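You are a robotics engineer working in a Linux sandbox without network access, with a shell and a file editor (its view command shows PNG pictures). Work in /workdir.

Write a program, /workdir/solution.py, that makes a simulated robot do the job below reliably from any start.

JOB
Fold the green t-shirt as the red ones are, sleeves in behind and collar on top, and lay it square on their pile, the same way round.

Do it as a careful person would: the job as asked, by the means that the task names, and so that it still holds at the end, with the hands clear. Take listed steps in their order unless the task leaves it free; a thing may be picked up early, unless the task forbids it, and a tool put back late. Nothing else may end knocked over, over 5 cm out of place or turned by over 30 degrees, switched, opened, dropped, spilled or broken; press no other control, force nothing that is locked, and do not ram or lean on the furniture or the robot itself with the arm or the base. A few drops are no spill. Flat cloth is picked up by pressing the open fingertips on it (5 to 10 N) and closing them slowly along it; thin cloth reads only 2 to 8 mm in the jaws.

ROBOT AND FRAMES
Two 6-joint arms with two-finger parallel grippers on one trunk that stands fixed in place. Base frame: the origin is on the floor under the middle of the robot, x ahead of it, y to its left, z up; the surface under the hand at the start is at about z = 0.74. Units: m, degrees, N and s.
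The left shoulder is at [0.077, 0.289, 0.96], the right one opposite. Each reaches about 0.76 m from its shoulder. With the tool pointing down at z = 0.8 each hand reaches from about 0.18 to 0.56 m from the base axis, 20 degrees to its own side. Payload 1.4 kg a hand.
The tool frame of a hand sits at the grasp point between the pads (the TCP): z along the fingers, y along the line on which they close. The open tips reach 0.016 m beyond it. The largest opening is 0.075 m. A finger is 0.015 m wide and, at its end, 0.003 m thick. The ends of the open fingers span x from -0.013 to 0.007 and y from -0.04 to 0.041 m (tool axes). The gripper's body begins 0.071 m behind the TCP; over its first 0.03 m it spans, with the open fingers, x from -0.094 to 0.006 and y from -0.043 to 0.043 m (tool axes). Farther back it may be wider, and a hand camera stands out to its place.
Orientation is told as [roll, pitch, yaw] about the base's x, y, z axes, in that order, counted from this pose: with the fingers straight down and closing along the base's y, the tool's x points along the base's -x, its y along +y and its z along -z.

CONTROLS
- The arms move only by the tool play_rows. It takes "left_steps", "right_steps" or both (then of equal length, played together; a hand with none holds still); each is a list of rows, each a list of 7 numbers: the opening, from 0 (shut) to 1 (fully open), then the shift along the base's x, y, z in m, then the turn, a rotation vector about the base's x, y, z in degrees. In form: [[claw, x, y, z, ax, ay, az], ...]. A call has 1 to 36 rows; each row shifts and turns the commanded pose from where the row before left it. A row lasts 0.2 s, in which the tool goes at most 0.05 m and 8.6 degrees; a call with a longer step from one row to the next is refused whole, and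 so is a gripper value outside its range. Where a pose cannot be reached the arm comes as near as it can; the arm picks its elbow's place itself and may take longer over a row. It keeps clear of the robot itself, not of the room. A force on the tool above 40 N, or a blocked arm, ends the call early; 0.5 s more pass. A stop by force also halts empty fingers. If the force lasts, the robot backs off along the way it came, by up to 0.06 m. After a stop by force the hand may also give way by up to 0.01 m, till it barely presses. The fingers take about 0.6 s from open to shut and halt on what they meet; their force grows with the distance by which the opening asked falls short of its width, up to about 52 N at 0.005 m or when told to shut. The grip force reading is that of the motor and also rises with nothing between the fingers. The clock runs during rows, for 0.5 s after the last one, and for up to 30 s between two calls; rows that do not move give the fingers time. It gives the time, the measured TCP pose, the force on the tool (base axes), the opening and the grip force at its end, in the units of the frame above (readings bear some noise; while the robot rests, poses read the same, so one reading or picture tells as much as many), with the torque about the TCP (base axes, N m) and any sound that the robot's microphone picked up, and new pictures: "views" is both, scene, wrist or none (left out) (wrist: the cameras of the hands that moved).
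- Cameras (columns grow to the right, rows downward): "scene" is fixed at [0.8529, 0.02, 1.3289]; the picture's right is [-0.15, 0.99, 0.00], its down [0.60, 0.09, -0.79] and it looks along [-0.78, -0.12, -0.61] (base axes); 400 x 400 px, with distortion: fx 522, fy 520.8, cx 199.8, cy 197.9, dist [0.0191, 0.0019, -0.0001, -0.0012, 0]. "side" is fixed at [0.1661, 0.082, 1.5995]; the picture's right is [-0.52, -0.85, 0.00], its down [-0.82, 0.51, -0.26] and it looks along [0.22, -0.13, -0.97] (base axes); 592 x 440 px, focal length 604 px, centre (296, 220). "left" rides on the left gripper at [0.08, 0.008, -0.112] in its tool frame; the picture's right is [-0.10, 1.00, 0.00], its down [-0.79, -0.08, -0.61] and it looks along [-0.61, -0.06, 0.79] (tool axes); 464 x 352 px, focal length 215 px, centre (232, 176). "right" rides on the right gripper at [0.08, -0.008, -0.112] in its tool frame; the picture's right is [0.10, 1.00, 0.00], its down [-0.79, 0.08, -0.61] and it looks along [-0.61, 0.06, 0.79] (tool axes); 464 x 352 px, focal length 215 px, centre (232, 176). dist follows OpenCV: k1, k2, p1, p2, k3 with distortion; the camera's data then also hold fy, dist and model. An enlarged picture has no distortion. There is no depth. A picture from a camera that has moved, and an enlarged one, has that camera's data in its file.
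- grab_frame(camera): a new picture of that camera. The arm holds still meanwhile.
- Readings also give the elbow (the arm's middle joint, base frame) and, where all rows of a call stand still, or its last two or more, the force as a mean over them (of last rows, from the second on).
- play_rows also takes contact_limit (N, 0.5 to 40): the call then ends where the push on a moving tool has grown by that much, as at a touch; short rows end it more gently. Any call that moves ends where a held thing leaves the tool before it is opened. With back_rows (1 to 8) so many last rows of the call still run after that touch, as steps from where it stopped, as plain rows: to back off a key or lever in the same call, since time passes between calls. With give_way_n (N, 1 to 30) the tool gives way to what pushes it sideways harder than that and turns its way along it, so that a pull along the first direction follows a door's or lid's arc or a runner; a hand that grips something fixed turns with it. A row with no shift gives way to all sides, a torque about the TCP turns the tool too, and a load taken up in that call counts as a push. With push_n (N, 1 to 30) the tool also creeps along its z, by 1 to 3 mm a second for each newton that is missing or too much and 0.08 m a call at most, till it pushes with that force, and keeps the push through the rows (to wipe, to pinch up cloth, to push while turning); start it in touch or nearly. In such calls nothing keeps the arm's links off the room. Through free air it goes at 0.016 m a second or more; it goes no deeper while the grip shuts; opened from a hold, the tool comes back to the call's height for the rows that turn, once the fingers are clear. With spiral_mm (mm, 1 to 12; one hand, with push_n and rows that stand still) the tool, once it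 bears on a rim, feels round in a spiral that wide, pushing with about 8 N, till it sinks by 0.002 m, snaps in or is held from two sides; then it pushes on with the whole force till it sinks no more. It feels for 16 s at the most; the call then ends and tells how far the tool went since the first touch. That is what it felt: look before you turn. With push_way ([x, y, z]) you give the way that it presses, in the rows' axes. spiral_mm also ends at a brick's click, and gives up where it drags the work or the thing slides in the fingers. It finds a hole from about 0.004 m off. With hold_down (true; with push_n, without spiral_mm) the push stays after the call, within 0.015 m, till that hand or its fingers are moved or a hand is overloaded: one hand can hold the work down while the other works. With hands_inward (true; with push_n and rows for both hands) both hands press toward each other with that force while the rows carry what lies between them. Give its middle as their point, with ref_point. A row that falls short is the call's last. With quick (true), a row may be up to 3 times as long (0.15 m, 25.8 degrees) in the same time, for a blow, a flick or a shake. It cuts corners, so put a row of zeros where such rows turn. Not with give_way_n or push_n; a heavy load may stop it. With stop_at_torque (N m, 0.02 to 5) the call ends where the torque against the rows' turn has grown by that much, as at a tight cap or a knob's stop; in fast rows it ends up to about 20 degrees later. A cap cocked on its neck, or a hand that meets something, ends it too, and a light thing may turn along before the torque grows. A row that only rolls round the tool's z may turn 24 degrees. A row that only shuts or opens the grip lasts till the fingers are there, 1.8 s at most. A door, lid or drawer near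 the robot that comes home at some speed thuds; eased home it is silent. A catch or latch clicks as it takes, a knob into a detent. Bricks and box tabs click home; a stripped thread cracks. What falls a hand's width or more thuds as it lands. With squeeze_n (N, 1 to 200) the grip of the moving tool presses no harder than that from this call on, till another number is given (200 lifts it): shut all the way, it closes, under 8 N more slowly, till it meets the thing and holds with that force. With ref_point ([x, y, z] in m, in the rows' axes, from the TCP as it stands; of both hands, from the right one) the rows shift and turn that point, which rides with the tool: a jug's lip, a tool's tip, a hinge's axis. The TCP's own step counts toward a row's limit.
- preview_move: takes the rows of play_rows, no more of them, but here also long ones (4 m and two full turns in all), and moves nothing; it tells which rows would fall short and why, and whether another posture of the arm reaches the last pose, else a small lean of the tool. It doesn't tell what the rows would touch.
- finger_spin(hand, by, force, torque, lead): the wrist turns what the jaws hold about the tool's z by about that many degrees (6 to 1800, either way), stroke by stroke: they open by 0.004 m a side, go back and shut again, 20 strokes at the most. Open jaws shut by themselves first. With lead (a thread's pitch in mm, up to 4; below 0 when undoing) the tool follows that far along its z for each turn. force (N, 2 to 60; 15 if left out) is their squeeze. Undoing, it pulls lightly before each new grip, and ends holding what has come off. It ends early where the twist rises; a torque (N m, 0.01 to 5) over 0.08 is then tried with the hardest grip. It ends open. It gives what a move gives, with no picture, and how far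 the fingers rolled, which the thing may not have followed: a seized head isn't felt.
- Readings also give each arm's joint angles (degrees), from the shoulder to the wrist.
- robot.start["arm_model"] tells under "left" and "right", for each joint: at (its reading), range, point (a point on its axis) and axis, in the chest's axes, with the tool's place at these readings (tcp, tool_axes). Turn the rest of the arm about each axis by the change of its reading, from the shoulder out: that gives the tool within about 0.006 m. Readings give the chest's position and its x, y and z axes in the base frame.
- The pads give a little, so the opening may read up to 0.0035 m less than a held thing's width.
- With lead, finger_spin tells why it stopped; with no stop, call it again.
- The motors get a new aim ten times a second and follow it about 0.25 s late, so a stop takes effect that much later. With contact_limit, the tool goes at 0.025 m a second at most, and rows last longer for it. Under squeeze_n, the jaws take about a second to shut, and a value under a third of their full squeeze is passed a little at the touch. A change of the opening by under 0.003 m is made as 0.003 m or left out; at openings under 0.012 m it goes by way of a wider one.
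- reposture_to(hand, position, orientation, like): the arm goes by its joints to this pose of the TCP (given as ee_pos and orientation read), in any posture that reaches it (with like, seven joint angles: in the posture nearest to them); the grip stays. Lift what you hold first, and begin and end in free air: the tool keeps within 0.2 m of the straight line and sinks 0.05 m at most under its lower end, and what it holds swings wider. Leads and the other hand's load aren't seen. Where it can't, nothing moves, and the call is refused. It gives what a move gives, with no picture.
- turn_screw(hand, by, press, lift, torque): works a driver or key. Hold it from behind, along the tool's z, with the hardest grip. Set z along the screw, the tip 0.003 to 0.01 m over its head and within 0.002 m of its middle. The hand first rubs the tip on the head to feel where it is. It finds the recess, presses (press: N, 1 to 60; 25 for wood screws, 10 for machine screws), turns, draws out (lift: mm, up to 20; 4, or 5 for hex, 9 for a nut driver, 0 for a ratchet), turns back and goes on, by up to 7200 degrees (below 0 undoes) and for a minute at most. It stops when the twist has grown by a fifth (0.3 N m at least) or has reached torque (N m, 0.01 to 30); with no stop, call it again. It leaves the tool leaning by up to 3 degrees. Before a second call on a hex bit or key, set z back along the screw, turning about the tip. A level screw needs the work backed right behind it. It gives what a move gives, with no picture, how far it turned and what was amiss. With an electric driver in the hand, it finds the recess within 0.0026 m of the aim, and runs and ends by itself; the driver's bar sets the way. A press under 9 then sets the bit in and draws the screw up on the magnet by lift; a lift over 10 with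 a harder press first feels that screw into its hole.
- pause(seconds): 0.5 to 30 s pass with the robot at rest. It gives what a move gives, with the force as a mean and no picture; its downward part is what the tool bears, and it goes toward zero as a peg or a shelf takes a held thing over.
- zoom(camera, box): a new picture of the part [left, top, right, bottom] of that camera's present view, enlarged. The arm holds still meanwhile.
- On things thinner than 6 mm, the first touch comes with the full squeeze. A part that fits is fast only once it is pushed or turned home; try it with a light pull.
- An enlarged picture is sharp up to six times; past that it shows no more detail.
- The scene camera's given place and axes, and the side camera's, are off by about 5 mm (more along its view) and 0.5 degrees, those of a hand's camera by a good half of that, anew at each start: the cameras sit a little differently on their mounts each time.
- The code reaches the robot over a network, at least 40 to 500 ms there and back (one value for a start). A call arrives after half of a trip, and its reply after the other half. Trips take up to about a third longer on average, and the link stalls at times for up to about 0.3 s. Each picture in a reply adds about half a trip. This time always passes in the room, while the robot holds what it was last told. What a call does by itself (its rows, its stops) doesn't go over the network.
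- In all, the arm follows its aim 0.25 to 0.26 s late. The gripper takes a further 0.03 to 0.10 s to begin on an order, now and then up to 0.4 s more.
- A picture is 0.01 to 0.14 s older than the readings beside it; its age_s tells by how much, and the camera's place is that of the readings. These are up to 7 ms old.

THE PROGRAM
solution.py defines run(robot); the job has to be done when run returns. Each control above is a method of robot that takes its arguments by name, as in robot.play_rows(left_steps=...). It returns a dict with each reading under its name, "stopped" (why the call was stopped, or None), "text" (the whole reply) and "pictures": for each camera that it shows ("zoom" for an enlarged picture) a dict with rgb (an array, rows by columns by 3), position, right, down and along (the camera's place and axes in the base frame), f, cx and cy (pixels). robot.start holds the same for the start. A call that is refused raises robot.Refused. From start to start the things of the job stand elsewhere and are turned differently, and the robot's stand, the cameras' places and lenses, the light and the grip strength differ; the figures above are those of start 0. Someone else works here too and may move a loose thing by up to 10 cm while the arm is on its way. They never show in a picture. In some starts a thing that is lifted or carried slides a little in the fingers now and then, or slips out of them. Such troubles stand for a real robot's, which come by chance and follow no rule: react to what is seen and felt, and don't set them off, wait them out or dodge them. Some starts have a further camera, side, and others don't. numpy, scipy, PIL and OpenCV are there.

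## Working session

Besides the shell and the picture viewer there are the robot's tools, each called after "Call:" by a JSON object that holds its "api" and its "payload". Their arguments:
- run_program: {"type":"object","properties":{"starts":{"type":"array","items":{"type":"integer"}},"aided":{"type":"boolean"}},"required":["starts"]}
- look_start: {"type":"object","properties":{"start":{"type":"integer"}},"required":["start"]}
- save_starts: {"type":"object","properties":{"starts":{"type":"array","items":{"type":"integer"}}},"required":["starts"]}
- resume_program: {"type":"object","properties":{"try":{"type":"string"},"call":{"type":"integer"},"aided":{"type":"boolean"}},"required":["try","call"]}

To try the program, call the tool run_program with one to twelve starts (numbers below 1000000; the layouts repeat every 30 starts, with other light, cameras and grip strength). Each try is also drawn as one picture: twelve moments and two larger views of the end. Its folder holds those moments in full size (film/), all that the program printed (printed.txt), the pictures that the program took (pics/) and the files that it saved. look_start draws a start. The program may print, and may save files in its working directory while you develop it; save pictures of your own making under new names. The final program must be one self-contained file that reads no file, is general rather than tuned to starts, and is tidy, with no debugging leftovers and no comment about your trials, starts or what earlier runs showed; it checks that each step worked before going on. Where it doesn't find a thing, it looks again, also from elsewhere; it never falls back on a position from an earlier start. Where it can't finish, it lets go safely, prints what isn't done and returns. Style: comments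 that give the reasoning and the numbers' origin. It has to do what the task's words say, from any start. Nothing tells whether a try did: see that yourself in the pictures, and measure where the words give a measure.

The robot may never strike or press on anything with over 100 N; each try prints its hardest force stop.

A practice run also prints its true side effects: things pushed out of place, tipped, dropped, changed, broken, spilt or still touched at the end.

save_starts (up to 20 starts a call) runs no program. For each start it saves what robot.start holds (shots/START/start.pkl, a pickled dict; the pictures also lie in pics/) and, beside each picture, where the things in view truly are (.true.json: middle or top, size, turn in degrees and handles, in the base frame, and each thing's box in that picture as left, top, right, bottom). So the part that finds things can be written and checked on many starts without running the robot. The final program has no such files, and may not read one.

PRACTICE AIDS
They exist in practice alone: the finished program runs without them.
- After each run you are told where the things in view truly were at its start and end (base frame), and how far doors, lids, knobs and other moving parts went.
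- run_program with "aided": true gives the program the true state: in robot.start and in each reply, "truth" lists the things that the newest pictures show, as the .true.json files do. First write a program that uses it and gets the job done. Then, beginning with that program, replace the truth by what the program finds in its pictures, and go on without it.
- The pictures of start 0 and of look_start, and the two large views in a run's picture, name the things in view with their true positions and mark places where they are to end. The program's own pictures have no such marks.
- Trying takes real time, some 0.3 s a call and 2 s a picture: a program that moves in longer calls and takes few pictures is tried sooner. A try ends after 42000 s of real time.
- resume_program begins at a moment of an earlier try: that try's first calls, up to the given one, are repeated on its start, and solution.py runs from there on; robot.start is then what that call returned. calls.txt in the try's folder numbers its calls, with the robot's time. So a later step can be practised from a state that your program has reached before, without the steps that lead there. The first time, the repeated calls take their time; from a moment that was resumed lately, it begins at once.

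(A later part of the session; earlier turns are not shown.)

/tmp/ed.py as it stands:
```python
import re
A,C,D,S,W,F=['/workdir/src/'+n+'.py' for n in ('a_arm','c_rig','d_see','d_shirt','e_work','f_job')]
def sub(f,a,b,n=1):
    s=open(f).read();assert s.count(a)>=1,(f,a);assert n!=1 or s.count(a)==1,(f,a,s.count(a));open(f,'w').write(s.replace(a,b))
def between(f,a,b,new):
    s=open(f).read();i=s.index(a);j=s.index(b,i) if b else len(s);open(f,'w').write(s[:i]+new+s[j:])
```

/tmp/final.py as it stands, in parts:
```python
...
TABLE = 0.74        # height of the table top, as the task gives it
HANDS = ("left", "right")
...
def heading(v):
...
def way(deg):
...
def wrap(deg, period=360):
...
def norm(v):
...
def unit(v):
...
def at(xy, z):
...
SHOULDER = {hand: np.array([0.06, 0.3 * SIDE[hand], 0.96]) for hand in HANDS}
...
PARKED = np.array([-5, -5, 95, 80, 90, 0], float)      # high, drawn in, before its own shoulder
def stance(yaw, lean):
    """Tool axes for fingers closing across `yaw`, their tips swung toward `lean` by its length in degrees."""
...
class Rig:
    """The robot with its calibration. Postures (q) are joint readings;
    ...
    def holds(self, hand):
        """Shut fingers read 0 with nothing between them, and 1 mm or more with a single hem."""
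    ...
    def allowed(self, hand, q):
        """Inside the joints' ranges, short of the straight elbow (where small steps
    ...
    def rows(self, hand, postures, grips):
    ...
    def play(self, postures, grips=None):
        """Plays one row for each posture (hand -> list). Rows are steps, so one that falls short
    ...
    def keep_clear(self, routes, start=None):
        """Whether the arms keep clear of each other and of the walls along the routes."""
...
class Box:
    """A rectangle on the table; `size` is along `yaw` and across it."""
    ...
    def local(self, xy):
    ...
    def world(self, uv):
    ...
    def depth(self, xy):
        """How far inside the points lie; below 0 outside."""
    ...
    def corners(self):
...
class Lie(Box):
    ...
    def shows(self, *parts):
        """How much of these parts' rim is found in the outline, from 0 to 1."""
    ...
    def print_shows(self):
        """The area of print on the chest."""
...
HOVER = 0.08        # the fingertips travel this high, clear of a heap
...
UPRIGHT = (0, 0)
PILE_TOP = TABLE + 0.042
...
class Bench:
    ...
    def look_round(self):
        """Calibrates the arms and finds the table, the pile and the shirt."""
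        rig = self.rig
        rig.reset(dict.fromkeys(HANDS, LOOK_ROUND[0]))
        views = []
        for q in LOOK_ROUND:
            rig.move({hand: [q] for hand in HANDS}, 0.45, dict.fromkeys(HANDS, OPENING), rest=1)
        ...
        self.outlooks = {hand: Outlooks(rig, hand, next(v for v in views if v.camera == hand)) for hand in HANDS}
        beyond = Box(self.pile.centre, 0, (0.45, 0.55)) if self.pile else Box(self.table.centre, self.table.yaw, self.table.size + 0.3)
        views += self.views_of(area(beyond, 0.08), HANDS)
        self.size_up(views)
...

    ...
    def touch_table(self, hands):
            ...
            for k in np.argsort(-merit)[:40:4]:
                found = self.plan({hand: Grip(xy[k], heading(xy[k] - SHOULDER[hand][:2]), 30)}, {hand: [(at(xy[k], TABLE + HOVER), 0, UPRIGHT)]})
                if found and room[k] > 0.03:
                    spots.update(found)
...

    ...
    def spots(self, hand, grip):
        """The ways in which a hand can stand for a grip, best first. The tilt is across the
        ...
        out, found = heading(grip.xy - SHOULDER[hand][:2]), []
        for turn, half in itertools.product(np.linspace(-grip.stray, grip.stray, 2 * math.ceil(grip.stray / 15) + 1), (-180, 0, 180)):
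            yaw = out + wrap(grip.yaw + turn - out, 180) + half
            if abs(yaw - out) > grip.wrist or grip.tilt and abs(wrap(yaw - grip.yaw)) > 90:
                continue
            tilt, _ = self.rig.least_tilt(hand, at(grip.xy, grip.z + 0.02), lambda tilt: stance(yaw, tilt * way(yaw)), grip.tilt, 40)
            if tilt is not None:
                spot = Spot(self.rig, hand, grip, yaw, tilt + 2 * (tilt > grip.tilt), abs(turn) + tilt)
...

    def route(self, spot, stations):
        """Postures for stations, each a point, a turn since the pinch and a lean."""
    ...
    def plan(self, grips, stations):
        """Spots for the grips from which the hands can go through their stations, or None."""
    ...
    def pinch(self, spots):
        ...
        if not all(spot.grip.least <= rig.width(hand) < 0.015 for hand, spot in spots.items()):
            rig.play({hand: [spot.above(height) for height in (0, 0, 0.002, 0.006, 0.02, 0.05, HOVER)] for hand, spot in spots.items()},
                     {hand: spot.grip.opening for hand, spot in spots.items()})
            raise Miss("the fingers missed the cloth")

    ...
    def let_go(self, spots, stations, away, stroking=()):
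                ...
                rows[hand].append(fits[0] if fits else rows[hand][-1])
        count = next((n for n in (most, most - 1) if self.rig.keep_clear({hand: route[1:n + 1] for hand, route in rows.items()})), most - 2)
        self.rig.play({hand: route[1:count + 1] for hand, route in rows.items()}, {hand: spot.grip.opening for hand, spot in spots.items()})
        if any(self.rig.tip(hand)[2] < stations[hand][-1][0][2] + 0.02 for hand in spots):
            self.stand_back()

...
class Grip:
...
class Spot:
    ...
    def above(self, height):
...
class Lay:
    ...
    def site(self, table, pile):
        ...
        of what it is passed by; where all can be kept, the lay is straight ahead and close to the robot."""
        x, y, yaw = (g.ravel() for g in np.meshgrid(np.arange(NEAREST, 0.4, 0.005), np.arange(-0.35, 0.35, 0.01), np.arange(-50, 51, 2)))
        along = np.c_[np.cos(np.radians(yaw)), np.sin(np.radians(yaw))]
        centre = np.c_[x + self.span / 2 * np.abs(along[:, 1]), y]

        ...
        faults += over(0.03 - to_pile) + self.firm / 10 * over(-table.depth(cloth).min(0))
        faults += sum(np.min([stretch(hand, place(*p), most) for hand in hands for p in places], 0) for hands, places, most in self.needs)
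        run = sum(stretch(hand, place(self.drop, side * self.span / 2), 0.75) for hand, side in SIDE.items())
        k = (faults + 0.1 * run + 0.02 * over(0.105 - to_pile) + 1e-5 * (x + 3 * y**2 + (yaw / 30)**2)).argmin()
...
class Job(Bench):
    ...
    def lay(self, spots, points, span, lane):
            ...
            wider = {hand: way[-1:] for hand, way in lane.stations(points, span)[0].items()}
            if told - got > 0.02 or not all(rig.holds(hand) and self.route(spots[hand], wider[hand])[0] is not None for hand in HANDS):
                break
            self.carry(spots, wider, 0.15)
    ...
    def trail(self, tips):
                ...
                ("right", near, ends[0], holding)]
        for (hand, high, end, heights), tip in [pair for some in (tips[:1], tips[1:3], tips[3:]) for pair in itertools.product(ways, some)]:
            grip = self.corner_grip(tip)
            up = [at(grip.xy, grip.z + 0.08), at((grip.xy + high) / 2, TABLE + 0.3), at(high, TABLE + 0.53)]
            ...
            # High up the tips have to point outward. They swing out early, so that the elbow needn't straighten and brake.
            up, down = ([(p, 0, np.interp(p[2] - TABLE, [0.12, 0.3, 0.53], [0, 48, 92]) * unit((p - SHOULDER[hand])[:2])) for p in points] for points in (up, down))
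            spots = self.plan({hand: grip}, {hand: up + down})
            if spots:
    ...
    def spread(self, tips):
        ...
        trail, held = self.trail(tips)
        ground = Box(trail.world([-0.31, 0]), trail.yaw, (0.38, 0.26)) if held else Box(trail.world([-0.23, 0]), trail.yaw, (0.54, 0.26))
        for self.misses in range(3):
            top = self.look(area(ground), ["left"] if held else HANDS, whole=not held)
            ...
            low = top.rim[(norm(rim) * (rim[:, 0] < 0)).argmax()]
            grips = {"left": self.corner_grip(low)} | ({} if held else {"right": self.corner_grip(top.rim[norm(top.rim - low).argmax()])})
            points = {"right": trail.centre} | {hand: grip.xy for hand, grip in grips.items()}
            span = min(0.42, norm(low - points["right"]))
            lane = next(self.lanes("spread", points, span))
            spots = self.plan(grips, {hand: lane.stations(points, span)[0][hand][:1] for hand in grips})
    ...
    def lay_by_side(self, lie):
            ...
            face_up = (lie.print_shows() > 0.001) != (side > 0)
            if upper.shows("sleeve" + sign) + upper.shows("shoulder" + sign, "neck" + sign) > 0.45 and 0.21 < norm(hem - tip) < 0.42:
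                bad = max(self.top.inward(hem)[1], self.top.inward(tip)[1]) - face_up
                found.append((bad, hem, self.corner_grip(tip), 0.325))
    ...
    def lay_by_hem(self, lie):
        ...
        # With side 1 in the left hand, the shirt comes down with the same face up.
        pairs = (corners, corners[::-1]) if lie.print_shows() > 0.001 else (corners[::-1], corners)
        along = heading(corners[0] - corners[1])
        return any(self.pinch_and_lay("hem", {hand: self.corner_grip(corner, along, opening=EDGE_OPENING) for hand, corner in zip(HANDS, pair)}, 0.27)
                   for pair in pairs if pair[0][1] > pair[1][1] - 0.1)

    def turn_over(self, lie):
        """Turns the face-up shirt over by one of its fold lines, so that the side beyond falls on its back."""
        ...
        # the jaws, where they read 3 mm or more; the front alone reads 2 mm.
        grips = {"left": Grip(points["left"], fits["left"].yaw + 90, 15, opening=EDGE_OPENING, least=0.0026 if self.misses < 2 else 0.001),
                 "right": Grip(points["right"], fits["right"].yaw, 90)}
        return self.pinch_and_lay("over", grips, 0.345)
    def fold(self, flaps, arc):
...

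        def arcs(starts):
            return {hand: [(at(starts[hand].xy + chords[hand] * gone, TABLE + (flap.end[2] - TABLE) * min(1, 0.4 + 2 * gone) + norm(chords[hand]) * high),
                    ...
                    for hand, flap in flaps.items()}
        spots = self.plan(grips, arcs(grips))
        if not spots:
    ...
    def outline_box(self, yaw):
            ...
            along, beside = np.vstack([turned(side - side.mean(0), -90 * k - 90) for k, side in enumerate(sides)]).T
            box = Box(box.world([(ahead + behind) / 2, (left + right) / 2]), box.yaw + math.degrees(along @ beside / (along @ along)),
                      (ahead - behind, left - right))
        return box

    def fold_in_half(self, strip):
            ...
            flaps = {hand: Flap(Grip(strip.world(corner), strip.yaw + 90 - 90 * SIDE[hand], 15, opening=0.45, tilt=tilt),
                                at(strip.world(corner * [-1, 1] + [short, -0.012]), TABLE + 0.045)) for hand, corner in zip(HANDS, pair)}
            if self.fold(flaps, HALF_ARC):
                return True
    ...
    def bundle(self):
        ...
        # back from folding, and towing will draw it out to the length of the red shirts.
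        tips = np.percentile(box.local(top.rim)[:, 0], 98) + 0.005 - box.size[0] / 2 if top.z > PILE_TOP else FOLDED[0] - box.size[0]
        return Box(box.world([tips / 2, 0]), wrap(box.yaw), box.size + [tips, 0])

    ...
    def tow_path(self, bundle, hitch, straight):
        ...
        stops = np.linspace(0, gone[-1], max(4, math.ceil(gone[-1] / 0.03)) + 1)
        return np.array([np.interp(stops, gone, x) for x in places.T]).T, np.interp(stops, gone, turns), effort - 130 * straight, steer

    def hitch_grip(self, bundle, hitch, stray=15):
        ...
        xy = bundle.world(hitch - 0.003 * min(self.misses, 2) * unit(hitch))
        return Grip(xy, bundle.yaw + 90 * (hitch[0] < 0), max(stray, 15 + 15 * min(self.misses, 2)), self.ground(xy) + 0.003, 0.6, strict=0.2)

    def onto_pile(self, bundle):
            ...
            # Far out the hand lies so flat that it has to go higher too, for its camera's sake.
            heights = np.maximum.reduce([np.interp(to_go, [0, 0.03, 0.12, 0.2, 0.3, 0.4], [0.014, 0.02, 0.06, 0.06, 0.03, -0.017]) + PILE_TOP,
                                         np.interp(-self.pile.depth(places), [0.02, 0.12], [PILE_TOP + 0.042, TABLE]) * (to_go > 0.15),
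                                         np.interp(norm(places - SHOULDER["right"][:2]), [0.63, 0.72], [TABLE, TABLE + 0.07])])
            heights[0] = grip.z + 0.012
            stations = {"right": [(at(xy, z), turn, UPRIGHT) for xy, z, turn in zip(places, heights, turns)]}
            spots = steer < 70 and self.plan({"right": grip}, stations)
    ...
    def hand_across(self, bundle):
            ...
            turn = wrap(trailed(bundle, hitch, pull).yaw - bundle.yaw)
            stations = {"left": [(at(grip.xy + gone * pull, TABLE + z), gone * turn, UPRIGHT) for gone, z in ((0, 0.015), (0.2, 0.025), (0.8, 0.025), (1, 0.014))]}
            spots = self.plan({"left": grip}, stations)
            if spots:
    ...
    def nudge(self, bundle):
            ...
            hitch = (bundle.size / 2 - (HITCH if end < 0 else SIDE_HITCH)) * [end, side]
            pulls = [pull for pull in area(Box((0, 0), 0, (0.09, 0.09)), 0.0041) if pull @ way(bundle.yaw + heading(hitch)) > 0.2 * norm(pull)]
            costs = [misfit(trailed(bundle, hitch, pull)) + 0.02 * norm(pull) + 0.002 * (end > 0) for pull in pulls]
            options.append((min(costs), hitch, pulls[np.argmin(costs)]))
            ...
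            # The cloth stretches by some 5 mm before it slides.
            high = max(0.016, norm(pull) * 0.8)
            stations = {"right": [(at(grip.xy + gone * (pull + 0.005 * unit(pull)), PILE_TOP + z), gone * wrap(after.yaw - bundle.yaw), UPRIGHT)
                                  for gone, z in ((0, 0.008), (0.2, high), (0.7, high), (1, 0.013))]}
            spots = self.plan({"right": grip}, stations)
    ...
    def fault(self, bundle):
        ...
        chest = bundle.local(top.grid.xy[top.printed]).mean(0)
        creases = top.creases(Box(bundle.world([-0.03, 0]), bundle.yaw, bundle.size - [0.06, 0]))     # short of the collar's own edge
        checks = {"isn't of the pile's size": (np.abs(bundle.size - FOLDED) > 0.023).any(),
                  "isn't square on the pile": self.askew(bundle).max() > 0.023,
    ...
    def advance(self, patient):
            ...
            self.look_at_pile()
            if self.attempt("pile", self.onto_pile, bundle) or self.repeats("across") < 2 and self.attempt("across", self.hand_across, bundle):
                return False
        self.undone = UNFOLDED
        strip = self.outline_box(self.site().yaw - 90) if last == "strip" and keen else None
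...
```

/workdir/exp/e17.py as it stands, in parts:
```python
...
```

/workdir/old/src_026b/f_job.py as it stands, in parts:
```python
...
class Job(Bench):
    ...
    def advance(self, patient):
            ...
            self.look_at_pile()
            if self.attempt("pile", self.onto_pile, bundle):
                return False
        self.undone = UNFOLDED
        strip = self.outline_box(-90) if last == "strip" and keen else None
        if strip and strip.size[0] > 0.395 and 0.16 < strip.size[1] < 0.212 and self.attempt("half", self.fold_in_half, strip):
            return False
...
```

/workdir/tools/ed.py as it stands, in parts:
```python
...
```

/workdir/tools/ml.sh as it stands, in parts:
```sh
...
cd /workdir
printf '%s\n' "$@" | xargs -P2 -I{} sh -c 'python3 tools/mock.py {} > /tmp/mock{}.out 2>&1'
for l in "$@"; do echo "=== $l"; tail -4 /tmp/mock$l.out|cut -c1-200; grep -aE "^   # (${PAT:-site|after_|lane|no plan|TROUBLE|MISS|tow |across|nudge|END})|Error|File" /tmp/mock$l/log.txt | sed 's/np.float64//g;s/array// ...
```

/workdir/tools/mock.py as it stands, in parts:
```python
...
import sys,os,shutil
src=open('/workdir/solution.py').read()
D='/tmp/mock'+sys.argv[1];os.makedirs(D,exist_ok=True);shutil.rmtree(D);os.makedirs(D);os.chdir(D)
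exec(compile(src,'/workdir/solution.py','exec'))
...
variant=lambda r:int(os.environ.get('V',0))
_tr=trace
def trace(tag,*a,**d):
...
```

```bash
cd /workdir; tools/mk.sh exp/e17.py; tools/ml.sh 0 2 16 10 >/dev/null; for l in 0 2 16 10; do sed 's/|[0-9]*\]/]/' /tmp/mock$l/log.txt > /tmp/before$l.txt; done
python3 - <<'E'
exec(open('/workdir/tools/ed.py').read())
sub(W,"""        beyond = Box(self.pile.centre, 0, (0.45, 0.55)) if self.pile else Box(self.table.centre, self.table.yaw, self.table.size + 0.3)
""","""        table, pile = self.table, self.pile
        beyond = Box(pile.centre, 0, (0.45, 0.55)) if pile else Box(table.centre, table.yaw, table.size + 0.3)
""")
sub(W,"""                found = self.plan({hand: Grip(xy[k], heading(xy[k] - SHOULDER[hand][:2]), 30)}, {hand: [(at(xy[k], TABLE + HOVER), 0, UPRIGHT)]})
""","""                grip = Grip(xy[k], heading(xy[k] - SHOULDER[hand][:2]), 30)
                found = self.plan({hand: grip}, {hand: [(at(xy[k], TABLE + HOVER), 0, UPRIGHT)]})
""")
sub(W,"""        for turn, half in itertools.product(np.linspace(-grip.stray, grip.stray, 2 * math.ceil(grip.stray / 15) + 1), (-180, 0, 180)):
""","""        turns = np.linspace(-grip.stray, grip.stray, 2 * math.ceil(grip.stray / 15) + 1)
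        for turn, half in itertools.product(turns, (-180, 0, 180)):
""")
sub(W,"""at(grip.xy, grip.z + 0.02), lambda tilt: stance(yaw, tilt * way(yaw)), grip.tilt, 40)""","""at(grip.xy, grip.z + 0.02),
                                          lambda tilt: stance(yaw, tilt * way(yaw)), grip.tilt, 40)""")
sub(W,"""        rig = self.rig
        return {hand: rig.aim[hand] if rig.holds(hand) else
                next((q for q in (PARKED - [swing, 0, 0, 0, 0, 0] for swing in (35, 20)) if rig.allowed(hand, q)), PARKED) for hand in HANDS}
""","""        rig, aside = self.rig, [PARKED - [swing, 0, 0, 0, 0, 0] for swing in (35, 20)]
        return {hand: rig.aim[hand] if rig.holds(hand) else next((q for q in aside if rig.allowed(hand, q)), PARKED)
                for hand in HANDS}
""")
sub(W,"""            rig.play({hand: [spot.above(height) for height in (0, 0, 0.002, 0.006, 0.02, 0.05, HOVER)] for hand, spot in spots.items()},
""","""            heights = (0, 0, 0.002, 0.006, 0.02, 0.05, HOVER)
            rig.play({hand: [spot.above(height) for height in heights] for hand, spot in spots.items()},
""")
sub(W,"""        count = next((n for n in (most, most - 1) if self.rig.keep_clear({hand: route[1:n + 1] for hand, route in rows.items()})), most - 2)
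        self.rig.play({hand: route[1:count + 1] for hand, route in rows.items()}, {hand: spot.grip.opening for hand, spot in spots.items()})
""","""        # The last two rows are left out if the rising hands would come too close to each other.
        lifts = [{hand: route[1:count + 1] for hand, route in rows.items()} for count in (most, most - 1, most - 2)]
        self.rig.play(next(filter(self.rig.keep_clear, lifts), lifts[-1]), {hand: spot.grip.opening for hand, spot in spots.items()})
""".replace("lifts[-1]), {hand","lifts[-1]),\n                      {hand"))
sub(F,"""        x, y, yaw = (g.ravel() for g in np.meshgrid(np.arange(NEAREST, 0.4, 0.005), np.arange(-0.35, 0.35, 0.01), np.arange(-50, 51, 2)))
""","""        choices = np.meshgrid(np.arange(NEAREST, 0.4, 0.005), np.arange(-0.35, 0.35, 0.01), np.arange(-50, 51, 2))
        x, y, yaw = map(np.ravel, choices)
""")
sub(F,"""for p in places], 0) for hands, places, most in self.needs)""","""for p in places], 0)
                      for hands, places, most in self.needs)""")
sub(F,"""            if told - got > 0.02 or not all(rig.holds(hand) and self.route(spots[hand], wider[hand])[0] is not None for hand in HANDS):
""","""            # Taut cloth holds the soft arms back from their aim.
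            if told - got > 0.02 or any(not rig.holds(hand) or self.route(spots[hand], wider[hand])[0] is None for hand in HANDS):
""")
sub(F,"""        for (hand, high, end, heights), tip in [pair for some in (tips[:1], tips[1:3], tips[3:]) for pair in itertools.product(ways, some)]:
""","""        choices = [pair for some in (tips[:1], tips[1:3], tips[3:]) for pair in itertools.product(ways, some)]
        for (hand, high, end, heights), tip in choices:
""")
sub(F,"""unit((p - SHOULDER[hand])[:2])) for p in points] for points in (up, down))""","""unit((p - SHOULDER[hand])[:2]))
                         for p in points] for points in (up, down))""")
sub(F,"""        ground = Box(trail.world([-0.31, 0]), trail.yaw, (0.38, 0.26)) if held else Box(trail.world([-0.23, 0]), trail.yaw, (0.54, 0.26))
""","""        behind, length = (0.31, 0.38) if held else (0.23, 0.54)
        ground = Box(trail.world([-behind, 0]), trail.yaw, (length, 0.26))
""")
sub(F,"""            grips = {"left": self.corner_grip(low)} | ({} if held else {"right": self.corner_grip(top.rim[norm(top.rim - low).argmax()])})
""","""            grips = {"left": self.corner_grip(low)}
            if not held:
                grips["right"] = self.corner_grip(top.rim[norm(top.rim - low).argmax()])
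""")
sub(F,"""            if upper.shows("sleeve" + sign) + upper.shows("shoulder" + sign, "neck" + sign) > 0.45 and 0.21 < norm(hem - tip) < 0.42:
""","""            shown = upper.shows("sleeve" + sign) + upper.shows("shoulder" + sign, "neck" + sign)
            if shown > 0.45 and 0.21 < norm(hem - tip) < 0.42:
""")
sub(F,"""        pairs = (corners, corners[::-1]) if lie.print_shows() > 0.001 else (corners[::-1], corners)
        along = heading(corners[0] - corners[1])
        return any(self.pinch_and_lay("hem", {hand: self.corner_grip(corner, along, opening=EDGE_OPENING) for hand, corner in zip(HANDS, pair)}, 0.27)
                   for pair in pairs if pair[0][1] > pair[1][1] - 0.1)
""","""        pairs = (corners, corners[::-1]) if lie.print_shows() > 0.001 else (corners[::-1], corners)
        along = heading(corners[0] - corners[1])
        choices = [{hand: self.corner_grip(corner, along, opening=EDGE_OPENING) for hand, corner in zip(HANDS, pair)}
                   for pair in pairs if pair[0][1] > pair[1][1] - 0.1]
        return any(self.pinch_and_lay("hem", grips, 0.27) for grips in choices)
""")
sub(F,"""        grips = {"left": Grip(points["left"], fits["left"].yaw + 90, 15, opening=EDGE_OPENING, least=0.0026 if self.misses < 2 else 0.001),
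""","""        least = 0.0026 if self.misses < 2 else 0.001
        grips = {"left": Grip(points["left"], fits["left"].yaw + 90, 15, opening=EDGE_OPENING, least=least),
""")
between(F,"        def arcs(starts):","        spots = self.plan(grips, arcs(grips))","""        def station(hand, start, gone, high):
            flap, chord = flaps[hand], chords[hand]
            z = TABLE + (flap.end[2] - TABLE) * min(1, 0.4 + 2 * gone) + norm(chord) * high
            lean = flap.grip.tilt * way(flap.grip.yaw) - travel * flap.lean * max(0, gone * 1.5 - 0.5)
            return at(start.xy + chord * gone, z), flap.turn * min(1, gone * 1.2), lean

        def arcs(starts):
            return {hand: [station(hand, starts[hand], gone, high) for gone, high in arc] for hand in flaps}

""")
sub(F,"""            box = Box(box.world([(ahead + behind) / 2, (left + right) / 2]), box.yaw + math.degrees(along @ beside / (along @ along)),
                      (ahead - behind, left - right))
""","""            turn = math.degrees(along @ beside / (along @ along))
            box = Box(box.world([(ahead + behind) / 2, (left + right) / 2]), box.yaw + turn, (ahead - behind, left - right))
""")
sub(F,"""TABLE + 0.045)) for hand, corner in zip(HANDS, pair)}""","""TABLE + 0.045))
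                     for hand, corner in zip(HANDS, pair)}""")
sub(F,"""        tips = np.percentile(box.local(top.rim)[:, 0], 98) + 0.005 - box.size[0] / 2 if top.z > PILE_TOP else FOLDED[0] - box.size[0]
""","""        seen = np.percentile(box.local(top.rim)[:, 0], 98) + box.size[0] / 2
        tips = (seen + 0.005 if top.z > PILE_TOP else FOLDED[0]) - box.size[0]
""")
sub(F,"""        return np.array([np.interp(stops, gone, x) for x in places.T]).T, np.interp(stops, gone, turns), effort - 130 * straight, steer
""","""        places = np.array([np.interp(stops, gone, x) for x in places.T]).T
        return places, np.interp(stops, gone, turns), effort - 130 * straight, steer
""")
sub(F,"""        return Grip(xy, bundle.yaw + 90 * (hitch[0] < 0), max(stray, 15 + 15 * min(self.misses, 2)), self.ground(xy) + 0.003, 0.6, strict=0.2)
""","""        stray = max(stray, 15 + 15 * min(self.misses, 2))
        return Grip(xy, bundle.yaw + 90 * (hitch[0] < 0), stray, self.ground(xy) + 0.003, 0.6, strict=0.2)
""")
between(F,"            heights = np.maximum.reduce([np.interp(to_go","            heights[0] = grip.z","""            heights = np.maximum.reduce([
                np.interp(to_go, [0, 0.03, 0.12, 0.2, 0.3, 0.4], [0.014, 0.02, 0.06, 0.06, 0.03, -0.017]) + PILE_TOP,
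                np.interp(-self.pile.depth(places), [0.02, 0.12], [PILE_TOP + 0.042, TABLE]) * (to_go > 0.15),
                np.interp(norm(places - SHOULDER["right"][:2]), [0.63, 0.72], [TABLE, TABLE + 0.07])])
""")
sub(F,"""gone * turn, UPRIGHT) for gone, z in ((0, 0.015)""","""gone * turn, UPRIGHT)
                                 for gone, z in ((0, 0.015)""")
sub(F,"""(0.09, 0.09)), 0.0041) if pull @""","""(0.09, 0.09)), 0.0041)
                     if pull @""")
sub(F,"""            high = max(0.016, norm(pull) * 0.8)
            stations = {"right": [(at(grip.xy + gone * (pull + 0.005 * unit(pull)), PILE_TOP + z), gone * wrap(after.yaw - bundle.yaw), UPRIGHT)
""","""            whole, turn, high = pull + 0.005 * unit(pull), wrap(after.yaw - bundle.yaw), max(0.016, norm(pull) * 0.8)
            stations = {"right": [(at(grip.xy + gone * whole, PILE_TOP + z), gone * turn, UPRIGHT)
""")
sub(F,"""        creases = top.creases(Box(bundle.world([-0.03, 0]), bundle.yaw, bundle.size - [0.06, 0]))     # short of the collar's own edge
""","""        # The collar's own edge would count as a crease, so its 6 cm are left out.
        creases = top.creases(Box(bundle.world([-0.03, 0]), bundle.yaw, bundle.size - [0.06, 0]))
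""")
sub(F,"""            if self.attempt("pile", self.onto_pile, bundle) or self.repeats("across") < 2 and self.attempt("across", self.hand_across, bundle):
                return False
""","""            if self.attempt("pile", self.onto_pile, bundle):
                return False
            if self.repeats("across") < 2 and self.attempt("across", self.hand_across, bundle):
                return False
""")
sub('/workdir/tools/final.py',"s=DOC+","""sub("CAMERA = np.array([0.08, 0, -0.112])    # from the TCP to the hand's camera\\n",'')
sub('''
    def project(self, points):
        h = (np.asarray(points) - self.C) @ self.R @ self.K.T
        return h[..., :2] / h[..., 2:]
''','')
s=DOC+""")
E
tools/mk.sh exp/e17.py; tools/ml.sh 0 2 16 10 >/dev/null; for l in 0 2 16 10; do sed 's/|[0-9]*\]/]/' /tmp/mock$l/log.txt > /tmp/after$l.txt; wc -l /tmp/after$l.txt; diff /tmp/before$l.txt /tmp/after$l.txt | head -6 | cut -c1-200; done; python3 tools/final.py /tmp/final.py
```

```text
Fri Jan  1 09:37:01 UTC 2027
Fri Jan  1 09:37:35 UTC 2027
310 /tmp/after0.txt
282c282
<    # hover {'right': (array([-0.   , -0.012]), np.float64(0.017009397384742386))} {'right': array([ 0., -0.,  0.])}
---
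>    # hover {'right': (array([-0.   , -0.012]), np.float64(0.017009397384742275))} {'right': array([0., 0., 0.])}
349 /tmp/after2.txt
406 /tmp/after16.txt
385 /tmp/after10.txt
never used: {'_': 415}
2001 lines; longest [(132, 955), (132, 740), (131, 1370), (131, 1359), (131, 1300), (131, 587), (130, 1968), (130, 1445), (130, 818), (130, 529), (129, 1646), (129, 1082)]
```

```bash
cd /workdir; python3 - <<'E'
s=open('tools/mock.py').read()
s=s.replace("src=open('/workdir/solution.py').read()","os.environ['OPENBLAS_NUM_THREADS']='1';src=open('/tmp/final.py').read();import time;_N=[0];log=print").replace("D='/tmp/mock'","D='/tmp/mockf'").replace("'/workdir/solution.py'","'/tmp/final.py'")
i=s.index("_tr=trace");j=s.index("RNG=")
s=s[:i]+'''_play=Rig.play
def play(r,postures,grips=None):
    _play(r,postures,grips)
    if grips and all(np.ndim(g)==1 for g in grips.values()): mock_hook(M,[grips],{});M.paint()
Rig.play=play
_att=Job.attempt
def att(J,name,*a):
    r=_att(J,name,*a)
    if r: print(name,end=' ')
    return r
Job.attempt=att
'''+s[j:]
open('tools/mockf.py','w').write(s)
E
printf '%s\n' 0 9 20 16 | xargs -P2 -I{} sh -c 'python3 tools/mockf.py {} > /tmp/mf{}.out 2>&1'; tail -n 8 /tmp/mf*.out | cut -c1-500; sed -n 1,45p /tmp/final.py; tail -50 /tmp/final.py
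```

```text
==> /tmp/mf0.out <==
spread hem side over strip half pile nudge nudge nudge spread hem side over strip half pile nudge spread hem side over strip half pile nudge nudge nudge spread hem side over strip half pile nudge Not done: the green shirt isn't of the pile's size.
time 700.0000000000006 calls 0 cpu 30.881628183

==> /tmp/mf16.out <==
spread hem side over strip strip half across pile spread hem side over strip strip half across pile spread hem side over strip strip half across pile spread hem side over strip strip half across pile Not done: the green shirt isn't of the pile's size.
time 723.2000000000007 calls 0 cpu 25.400082426

==> /tmp/mf20.out <==
Not done: the green shirt isn't folded and on the pile. In the end, too little of the table is within both arms' reach.
time 131.20000000000007 calls 0 cpu 12.56305189

==> /tmp/mf9.out <==
spread hem side over strip half pile nudge nudge nudge spread hem side over strip half pile nudge time 366.8000000000003 calls 0 cpu 20.779592977
"""Folds the green t-shirt as the red ones are and lays it on their pile.

The joints read some degrees off, so the hand cameras first look round the table, and
the arms are calibrated from how those pictures fit together. Then, step by step:

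  spread    hang the shirt from a tip, and lay it down by that and by what hung lowest
  sleeves   if it has come down aslant, lay it down again by both sleeves
  hem       lay it flat and face up by its hem corners
  side      lay it across, with its collar to the right
  over      turn it over by one fold line, so that the side beyond falls on its back
  strip     fold the other side and its sleeve onto the back
  half      fold the collar's end over to the hem, so that the collar is on top
  across    if the right hand can't reach it, draw it nearer with the left
  pile      tow it up onto the pile, the same way round as the red shirts
  nudge     draw a corner till it lies square

After each step the shirt's outline is found anew, and the next step is chosen from what
that shows. So a slip, a miss or a shirt that has been moved only leads to another step.
Lengths are in m and angles in degrees, in the base frame unless it is said otherwise.
"""
import itertools
import math
import re
from contextlib import suppress

import cv2
import numpy as np
from scipy.ndimage import gaussian_filter1d
from scipy.spatial.transform import Rotation

TABLE = 0.74        # height of the table top, as the task gives it
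HANDS = ("left", "right")
SIDE = {"left": 1, "right": -1}
OTHER = {"left": "right", "right": "left"}


class Trouble(Exception):
    """A step did not work; the text says which."""


class Miss(Trouble):
    """The cloth was not taken up. It lies as it did, and the hands are above it."""


# ---------------------------------------------------------------- geometry
                return False
            if not (self.undone and patient):
                return True
        elif bundle and keen:
            self.look_at_pile()
            if self.attempt("pile", self.onto_pile, bundle):
                return False
            if self.repeats("across") < 2 and self.attempt("across", self.hand_across, bundle):
                return False
        self.undone = UNFOLDED
        strip = self.outline_box(self.site().yaw - 90) if last == "strip" and keen else None
        if strip and self.repeats("strip") < 3 and self.attempt("strip", self.fold_hem_corner, strip):
            return False
        if strip and strip.size[0] > 0.395 and 0.16 < strip.size[1] < 0.212 and self.attempt("half", self.fold_in_half, strip):
            return False
        lie = find_lies(top)[0]
        # Turned over neatly, the shirt shows 0.8 to 0.9 m of its flat rim. With much less, it is better laid out again.
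        steps = [("strip", self.fold_far_side)] if last == "strip" or last == "over" and (lie.merit > 0.72 or not patient) else []
        steps += [("over", self.turn_over)]
        # A step that has been repeated without laying the shirt out gives way to the next.
        lays = [("side", self.lay_by_side)] * (self.repeats("side") < 3 + int(lie.merit > 0.8))
        lays += [("hem", self.lay_by_hem)] * (self.repeats("hem") < 2)
        sleeves = [("sleeves", self.lay_by_sleeves)] * (last == "spread")
        steps += sleeves + lays if lie.print_shows() > 0.001 else lays + sleeves
        if not (keen and lie.merit > 0.35 and top.area > 0.05 and any(self.attempt(name, step, lie) for name, step in steps)):
            self.attempt("spread", self.spread, self.tips(lie))
        return False


def run(robot):
    """Folding takes eight steps if all goes well. Up to the 30th a poor result is
    begun again, which leaves 15 to bring the last attempt onto the pile."""
    job, troubles = Job(robot), []
    for step in range(45):
        try:
            if job.advance(patient=step < 30):
                break
            troubles = []
        except Miss as miss:
            troubles = [miss]
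            if job.misses == 9:
                break
        except (Trouble, robot.Refused, ValueError) as trouble:     # the last comes of fitting a shape to nothing
            troubles.append(trouble)
            job.stand_back()
            if len(troubles) == 4:
                break
    if job.undone:
        job.stand_back()
        print(f"Not done: the green shirt {job.undone}.", *(f"In the end, {trouble}." for trouble in troubles[-1:]))
```

```bash
cd /workdir; cp -r src old/src_031; cp /tmp/final.py solution.py; cp solution.py old/final_031.py; md5sum solution.py
```

```text
f721949626a837607a235fa29e8213b7  solution.py
```

Call:
{"api": "run_program", "payload": {"starts": [308,309,310,311,312,313,314,315,316,317,318,319]}}

```text
start 308: the program ran to its end; ended at 238 s after 205 calls; force stops 0; side effects: none; picture: runs/031_start308/film.png
truly, at the start (base frame, m): green t-shirt middle [0.362, -0.208, 0.767], its own corners (two of the hem, then the upper outer ends) [[0.366, -0.121, 0.742], [0.36, -0.162, 0.742], [0.405, -0.265, 0.741], [0.322, -0.138, 0.751]], the middle of its top edge [0.371, -0.114, 0.743], 24% lying open; folded red t-shirt middle [0.41, -0.681, 0.771], turned -89.0 degrees; folded red t-shirt middle [0.42, -0.677, 0.75], turned -91.0 degrees
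truly, at the end (base frame, m): green t-shirt middle [0.398, -0.682, 0.793], its own corners (two of the hem, then the upper outer ends) [[0.501, -0.668, 0.788], [0.477, -0.735, 0.79], [0.382, -0.687, 0.787], [0.423, -0.72, 0.795]], the middle of its top edge [0.51, -0.678, 0.785], 28% lying open; folded red t-shirt middle [0.41, -0.681, 0.771], turned -89.0 degrees; folded red t-shirt middle [0.42, -0.677, 0.75], turned -91.0 degrees

start 309: the program ran to its end; ended at 265 s after 226 calls; force stops 0; side effects: none; picture: runs/031_start309/film.png
truly, at the start (base frame, m): green t-shirt middle [0.344, -0.028, 0.767], its own corners (two of the hem, then the upper outer ends) [[0.376, 0.053, 0.742], [0.357, 0.016, 0.742], [0.365, -0.096, 0.741], [0.329, 0.051, 0.751]], the middle of its top edge [0.384, 0.057, 0.743], 24% lying open; folded red t-shirt middle [0.36, -0.481, 0.771], turned -89.0 degrees; folded red t-shirt middle [0.37, -0.477, 0.75], turned -91.0 degrees
truly, at the end (base frame, m): green t-shirt middle [0.352, -0.488, 0.793], its own corners (two of the hem, then the upper outer ends) [[0.437, -0.465, 0.789], [0.431, -0.571, 0.79], [0.35, -0.492, 0.786], [0.371, -0.529, 0.799]], the middle of its top edge [0.467, -0.476, 0.783], 30% lying open; folded red t-shirt middle [0.359, -0.482, 0.771], turned -89.0 degrees; folded red t-shirt middle [0.37, -0.477, 0.75], turned -91.0 degrees

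start 310: the program ran to its end; ended at 408 s after 400 calls; force stops 0; side effects: party tee on the floor; picture: runs/031_start310/film.png
truly, at the start (base frame, m): green t-shirt middle [0.399, -0.321, 0.767], its own corners (two of the hem, then the upper outer ends) [[0.48, -0.29, 0.742], [0.44, -0.301, 0.742], [0.364, -0.383, 0.741], [0.447, -0.256, 0.751]], the middle of its top edge [0.488, -0.292, 0.743], 24% lying open; folded red t-shirt middle [0.126, -0.595, 0.771], turned -134.0 degrees; folded red t-shirt middle [0.136, -0.599, 0.75], turned -136.0 degrees
truly, at the end (base frame, m): green t-shirt middle [0.396, 0.007, 0.019], its own corners (two of the hem, then the upper outer ends) [[0.549, 0.035, 0.015], [0.434, 0.135, 0.014], [0.415, 0.023, 0.001], [0.409, -0.012, 0.001]], the middle of its top edge [0.223, -0.099, 0.006], 29% lying open; folded red t-shirt middle [0.126, -0.595, 0.771], turned -134.0 degrees; folded red t-shirt middle [0.136, -0.599, 0.75], turned -136.0 degrees
Not done: the green shirt isn't folded and on the pile. In the end, the shirt lies out of reach.

start 311: the program ran to its end; ended at 210 s after 210 calls; force stops 0; side effects: none; picture: runs/031_start311/film.png
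truly, at the start (base frame, m): green t-shirt middle [0.329, -0.13, 0.767], its own corners (two of the hem, then the upper outer ends) [[0.318, -0.044, 0.742], [0.319, -0.086, 0.742], [0.381, -0.179, 0.741], [0.277, -0.069, 0.751]], the middle of its top edge [0.322, -0.037, 0.743], 24% lying open; folded red t-shirt middle [0.36, -0.581, 0.771], turned -89.0 degrees; folded red t-shirt middle [0.37, -0.577, 0.75], turned -91.0 degrees
truly, at the end (base frame, m): green t-shirt middle [0.352, -0.573, 0.793], its own corners (two of the hem, then the upper outer ends) [[0.423, -0.535, 0.788], [0.403, -0.62, 0.792], [0.373, -0.519, 0.793], [0.392, -0.624, 0.799]], the middle of its top edge [0.471, -0.59, 0.783], 30% lying open

start 312: the program ran to its end; ended at 263 s after 247 calls; force stops 0; side effects: none; picture: runs/031_start312/film.png
truly, at the start (base frame, m): green t-shirt middle [0.387, 0.017, 0.767], its own corners (two of the hem, then the upper outer ends) [[0.424, 0.096, 0.742], [0.403, 0.06, 0.742], [0.405, -0.052, 0.741], [0.376, 0.097, 0.751]], the middle of its top edge [0.431, 0.1, 0.743], 24% lying open; folded red t-shirt middle [0.41, -0.431, 0.771], turned -89.0 degrees; folded red t-shirt middle [0.42, -0.427, 0.75], turned -91.0 degrees
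truly, at the end (base frame, m): green t-shirt middle [0.394, -0.438, 0.795], its own corners (two of the hem, then the upper outer ends) [[0.468, -0.412, 0.788], [0.484, -0.513, 0.791], [0.367, -0.44, 0.788], [0.419, -0.478, 0.805]], the middle of its top edge [0.511, -0.444, 0.783], 29% lying open; folded red t-shirt middle [0.409, -0.432, 0.771], turned -89.0 degrees

start 313: the program ran to its end; ended at 212 s after 202 calls; force stops 0; side effects: none; picture: runs/031_start313/film.png
truly, at the start (base frame, m): green t-shirt middle [0.433, -0.117, 0.767], its own corners (two of the hem, then the upper outer ends) [[0.401, -0.036, 0.742], [0.413, -0.076, 0.742], [0.495, -0.151, 0.741], [0.368, -0.069, 0.751]], the middle of its top edge [0.403, -0.028, 0.743], 24% lying open; folded red t-shirt middle [0.41, -0.581, 0.771], turned -89.0 degrees; folded red t-shirt middle [0.42, -0.577, 0.75], turned -91.0 degrees
truly, at the end (base frame, m): green t-shirt middle [0.389, -0.579, 0.793], its own corners (two of the hem, then the upper outer ends) [[0.488, -0.553, 0.789], [0.49, -0.635, 0.792], [0.368, -0.54, 0.79], [0.417, -0.642, 0.795]], the middle of its top edge [0.503, -0.582, 0.785], 28% lying open

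start 314: the program ran to its end; ended at 223 s after 214 calls; force stops 0; side effects: none; picture: runs/031_start314/film.png
truly, at the start (base frame, m): green t-shirt middle [0.501, -0.298, 0.767], its own corners (two of the hem, then the upper outer ends) [[0.523, -0.213, 0.742], [0.508, -0.253, 0.742], [0.53, -0.363, 0.741], [0.476, -0.221, 0.751]], the middle of its top edge [0.53, -0.208, 0.743], 24% lying open; folded red t-shirt middle [0.46, -0.681, 0.771], turned -89.0 degrees; folded red t-shirt middle [0.47, -0.677, 0.75], turned -91.0 degrees
truly, at the end (base frame, m): green t-shirt middle [0.434, -0.685, 0.793], its own corners (two of the hem, then the upper outer ends) [[0.505, -0.657, 0.788], [0.508, -0.728, 0.793], [0.43, -0.659, 0.789], [0.473, -0.729, 0.795]], the middle of its top edge [0.549, -0.686, 0.783], 29% lying open

start 315: the program ran to its end; ended at 319 s after 211 calls; force stops 0; side effects: none; picture: runs/031_start315/film.png
truly, at the start (base frame, m): green t-shirt middle [0.388, 0.024, 0.767], its own corners (two of the hem, then the upper outer ends) [[0.356, 0.106, 0.742], [0.368, 0.065, 0.742], [0.45, -0.011, 0.741], [0.323, 0.072, 0.751]], the middle of its top edge [0.359, 0.114, 0.743], 24% lying open; folded red t-shirt middle [0.41, -0.431, 0.771], turned -89.0 degrees; folded red t-shirt middle [0.42, -0.427, 0.75], turned -91.0 degrees
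truly, at the end (base frame, m): green t-shirt middle [0.397, -0.434, 0.792], its own corners (two of the hem, then the upper outer ends) [[0.488, -0.402, 0.789], [0.465, -0.501, 0.793], [0.425, -0.405, 0.789], [0.416, -0.481, 0.801]], the middle of its top edge [0.515, -0.414, 0.783], 29% lying open; folded red t-shirt middle [0.41, -0.431, 0.771], turned -89.0 degrees

start 316: the program ran to its end; ended at 1806 s after 1286 calls; force stops 0; side effects: none; picture: runs/031_start316/film.png
truly, at the start (base frame, m): green t-shirt middle [0.461, 0.22, 0.767], its own corners (two of the hem, then the upper outer ends) [[0.394, 0.276, 0.742], [0.424, 0.246, 0.742], [0.533, 0.22, 0.741], [0.382, 0.23, 0.751]], the middle of its top edge [0.393, 0.284, 0.743], 24% lying open
truly, at the end (base frame, m): green t-shirt middle [0.378, 0.26, 0.75], its own corners (two of the hem, then the upper outer ends) [[0.353, 0.022, 0.757], [0.303, 0.241, 0.742], [0.332, 0.513, 0.75], [0.558, 0.115, 0.745]], the middle of its top edge [0.493, 0.371, 0.742], 57% lying open
Not done: the green shirt isn't folded and on the pile.

start 317: the program ran to its end; ended at 313 s after 212 calls; force stops 0; side effects: none; picture: runs/031_start317/film.png
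truly, at the start (base frame, m): green t-shirt middle [0.52, -0.099, 0.767], its own corners (two of the hem, then the upper outer ends) [[0.509, -0.013, 0.742], [0.511, -0.055, 0.742], [0.572, -0.149, 0.741], [0.469, -0.037, 0.751]], the middle of its top edge [0.514, -0.006, 0.743], 24% lying open; folded red t-shirt middle [0.46, -0.581, 0.771], turned -89.0 degrees; folded red t-shirt middle [0.47, -0.577, 0.75], turned -91.0 degrees
truly, at the end (base frame, m): green t-shirt middle [0.448, -0.584, 0.795], its own corners (two of the hem, then the upper outer ends) [[0.537, -0.536, 0.795], [0.541, -0.625, 0.797], [0.409, -0.584, 0.786], [0.476, -0.64, 0.801]], the middle of its top edge [0.563, -0.586, 0.785], 28% lying open; folded red t-shirt middle [0.46, -0.581, 0.771], turned -89.0 degrees; folded red t-shirt middle [0.47, -0.577, 0.75], turned -91.0 degrees

start 318: the program ran to its end; ended at 269 s after 202 calls; force stops 0; side effects: none; picture: runs/031_start318/film.png
truly, at the start (base frame, m): green t-shirt middle [0.327, -0.148, 0.767], its own corners (two of the hem, then the upper outer ends) [[0.351, -0.064, 0.742], [0.335, -0.103, 0.742], [0.355, -0.214, 0.741], [0.304, -0.071, 0.751]], the middle of its top edge [0.358, -0.059, 0.743], 24% lying open; folded red t-shirt middle [0.36, -0.581, 0.771], turned -89.0 degrees; folded red t-shirt middle [0.37, -0.577, 0.75], turned -91.0 degrees
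truly, at the end (base frame, m): green t-shirt middle [0.35, -0.581, 0.793], its own corners (two of the hem, then the upper outer ends) [[0.427, -0.556, 0.788], [0.422, -0.646, 0.791], [0.348, -0.618, 0.786], [0.38, -0.629, 0.8]], the middle of its top edge [0.471, -0.57, 0.783], 30% lying open

start 319: the program ran to its end; ended at 272 s after 205 calls; force stops 0; side effects: none; picture: runs/031_start319/film.png
truly, at the start (base frame, m): green t-shirt middle [0.402, -0.167, 0.767], its own corners (two of the hem, then the upper outer ends) [[0.367, -0.087, 0.742], [0.38, -0.127, 0.742], [0.465, -0.2, 0.741], [0.335, -0.122, 0.751]], the middle of its top edge [0.369, -0.079, 0.743], 24% lying open; folded red t-shirt middle [0.36, -0.631, 0.771], turned -89.0 degrees; folded red t-shirt middle [0.37, -0.627, 0.75], turned -91.0 degrees
truly, at the end (base frame, m): green t-shirt middle [0.35, -0.633, 0.793], its own corners (two of the hem, then the upper outer ends) [[0.426, -0.616, 0.788], [0.417, -0.691, 0.794], [0.372, -0.586, 0.79], [0.379, -0.684, 0.801]], the middle of its top edge [0.468, -0.642, 0.782], 28% lying open; folded red t-shirt middle [0.353, -0.636, 0.771], turned -90.0 degrees; folded red t-shirt middle [0.369, -0.628, 0.75], turned -92.0 degrees
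```

```bash
cd /workdir; md5sum solution.py old/final_031.py; ls runs/031_start308 runs/031_start308/film; cat tools/ends.py
```

```text
f721949626a837607a235fa29e8213b7  solution.py
f721949626a837607a235fa29e8213b7  old/final_031.py
runs/031_start308:
calls.txt
film
film.png
pics
printed.txt
solution.py

runs/031_start308/film:
00_0s.png
01_17s.png
02_28s.png
03_40s.png
04_64s.png
05_88s.png
06_100s.png
07_124s.png
08_149s.png
09_180s.png
10_205s.png
11_238s.png
# usage: ends.py RUN cols width start... : last view on the pile of each try, with the pile's outline
exec(open('/workdir/tools/tops.py').read().split("if __name__")[0])
ims=[];names=[]
for s in sys.argv[4:]:
    s,_,k=s.partition(':')
    fs=sorted(glob.glob(f'/workdir/runs/{sys.argv[1]}_start{s}/tr_*_after_pile.pkl')+glob.glob(f'/workdir/runs/{sys.argv[1]}_start{s}/tr_*_after_nudge.pkl'))
    if not fs: continue
    f=fs[int(k or -1)];d=load(f);c=d['lines'][0][:4].mean(0);g=Grid(c,(0.15,0.135),0.0006)
    im=mosaic(d['views'],g,d['z']);im=np.clip((im/255.)**0.75*270,0,255).astype(np.uint8)
    for p in d['lines'][0][:4]: cv2.drawMarker(im,tuple(np.round(g.to_px(p)).astype(int).tolist()),(0,255,255),0,12,1)
    ims.append(im);names.append(f.split('start')[1].replace('tr_','').replace('after_','')[:-4])
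sheet(ims,'/workdir/v/a.png',int(sys.argv[2]),int(sys.argv[3]),names)
```

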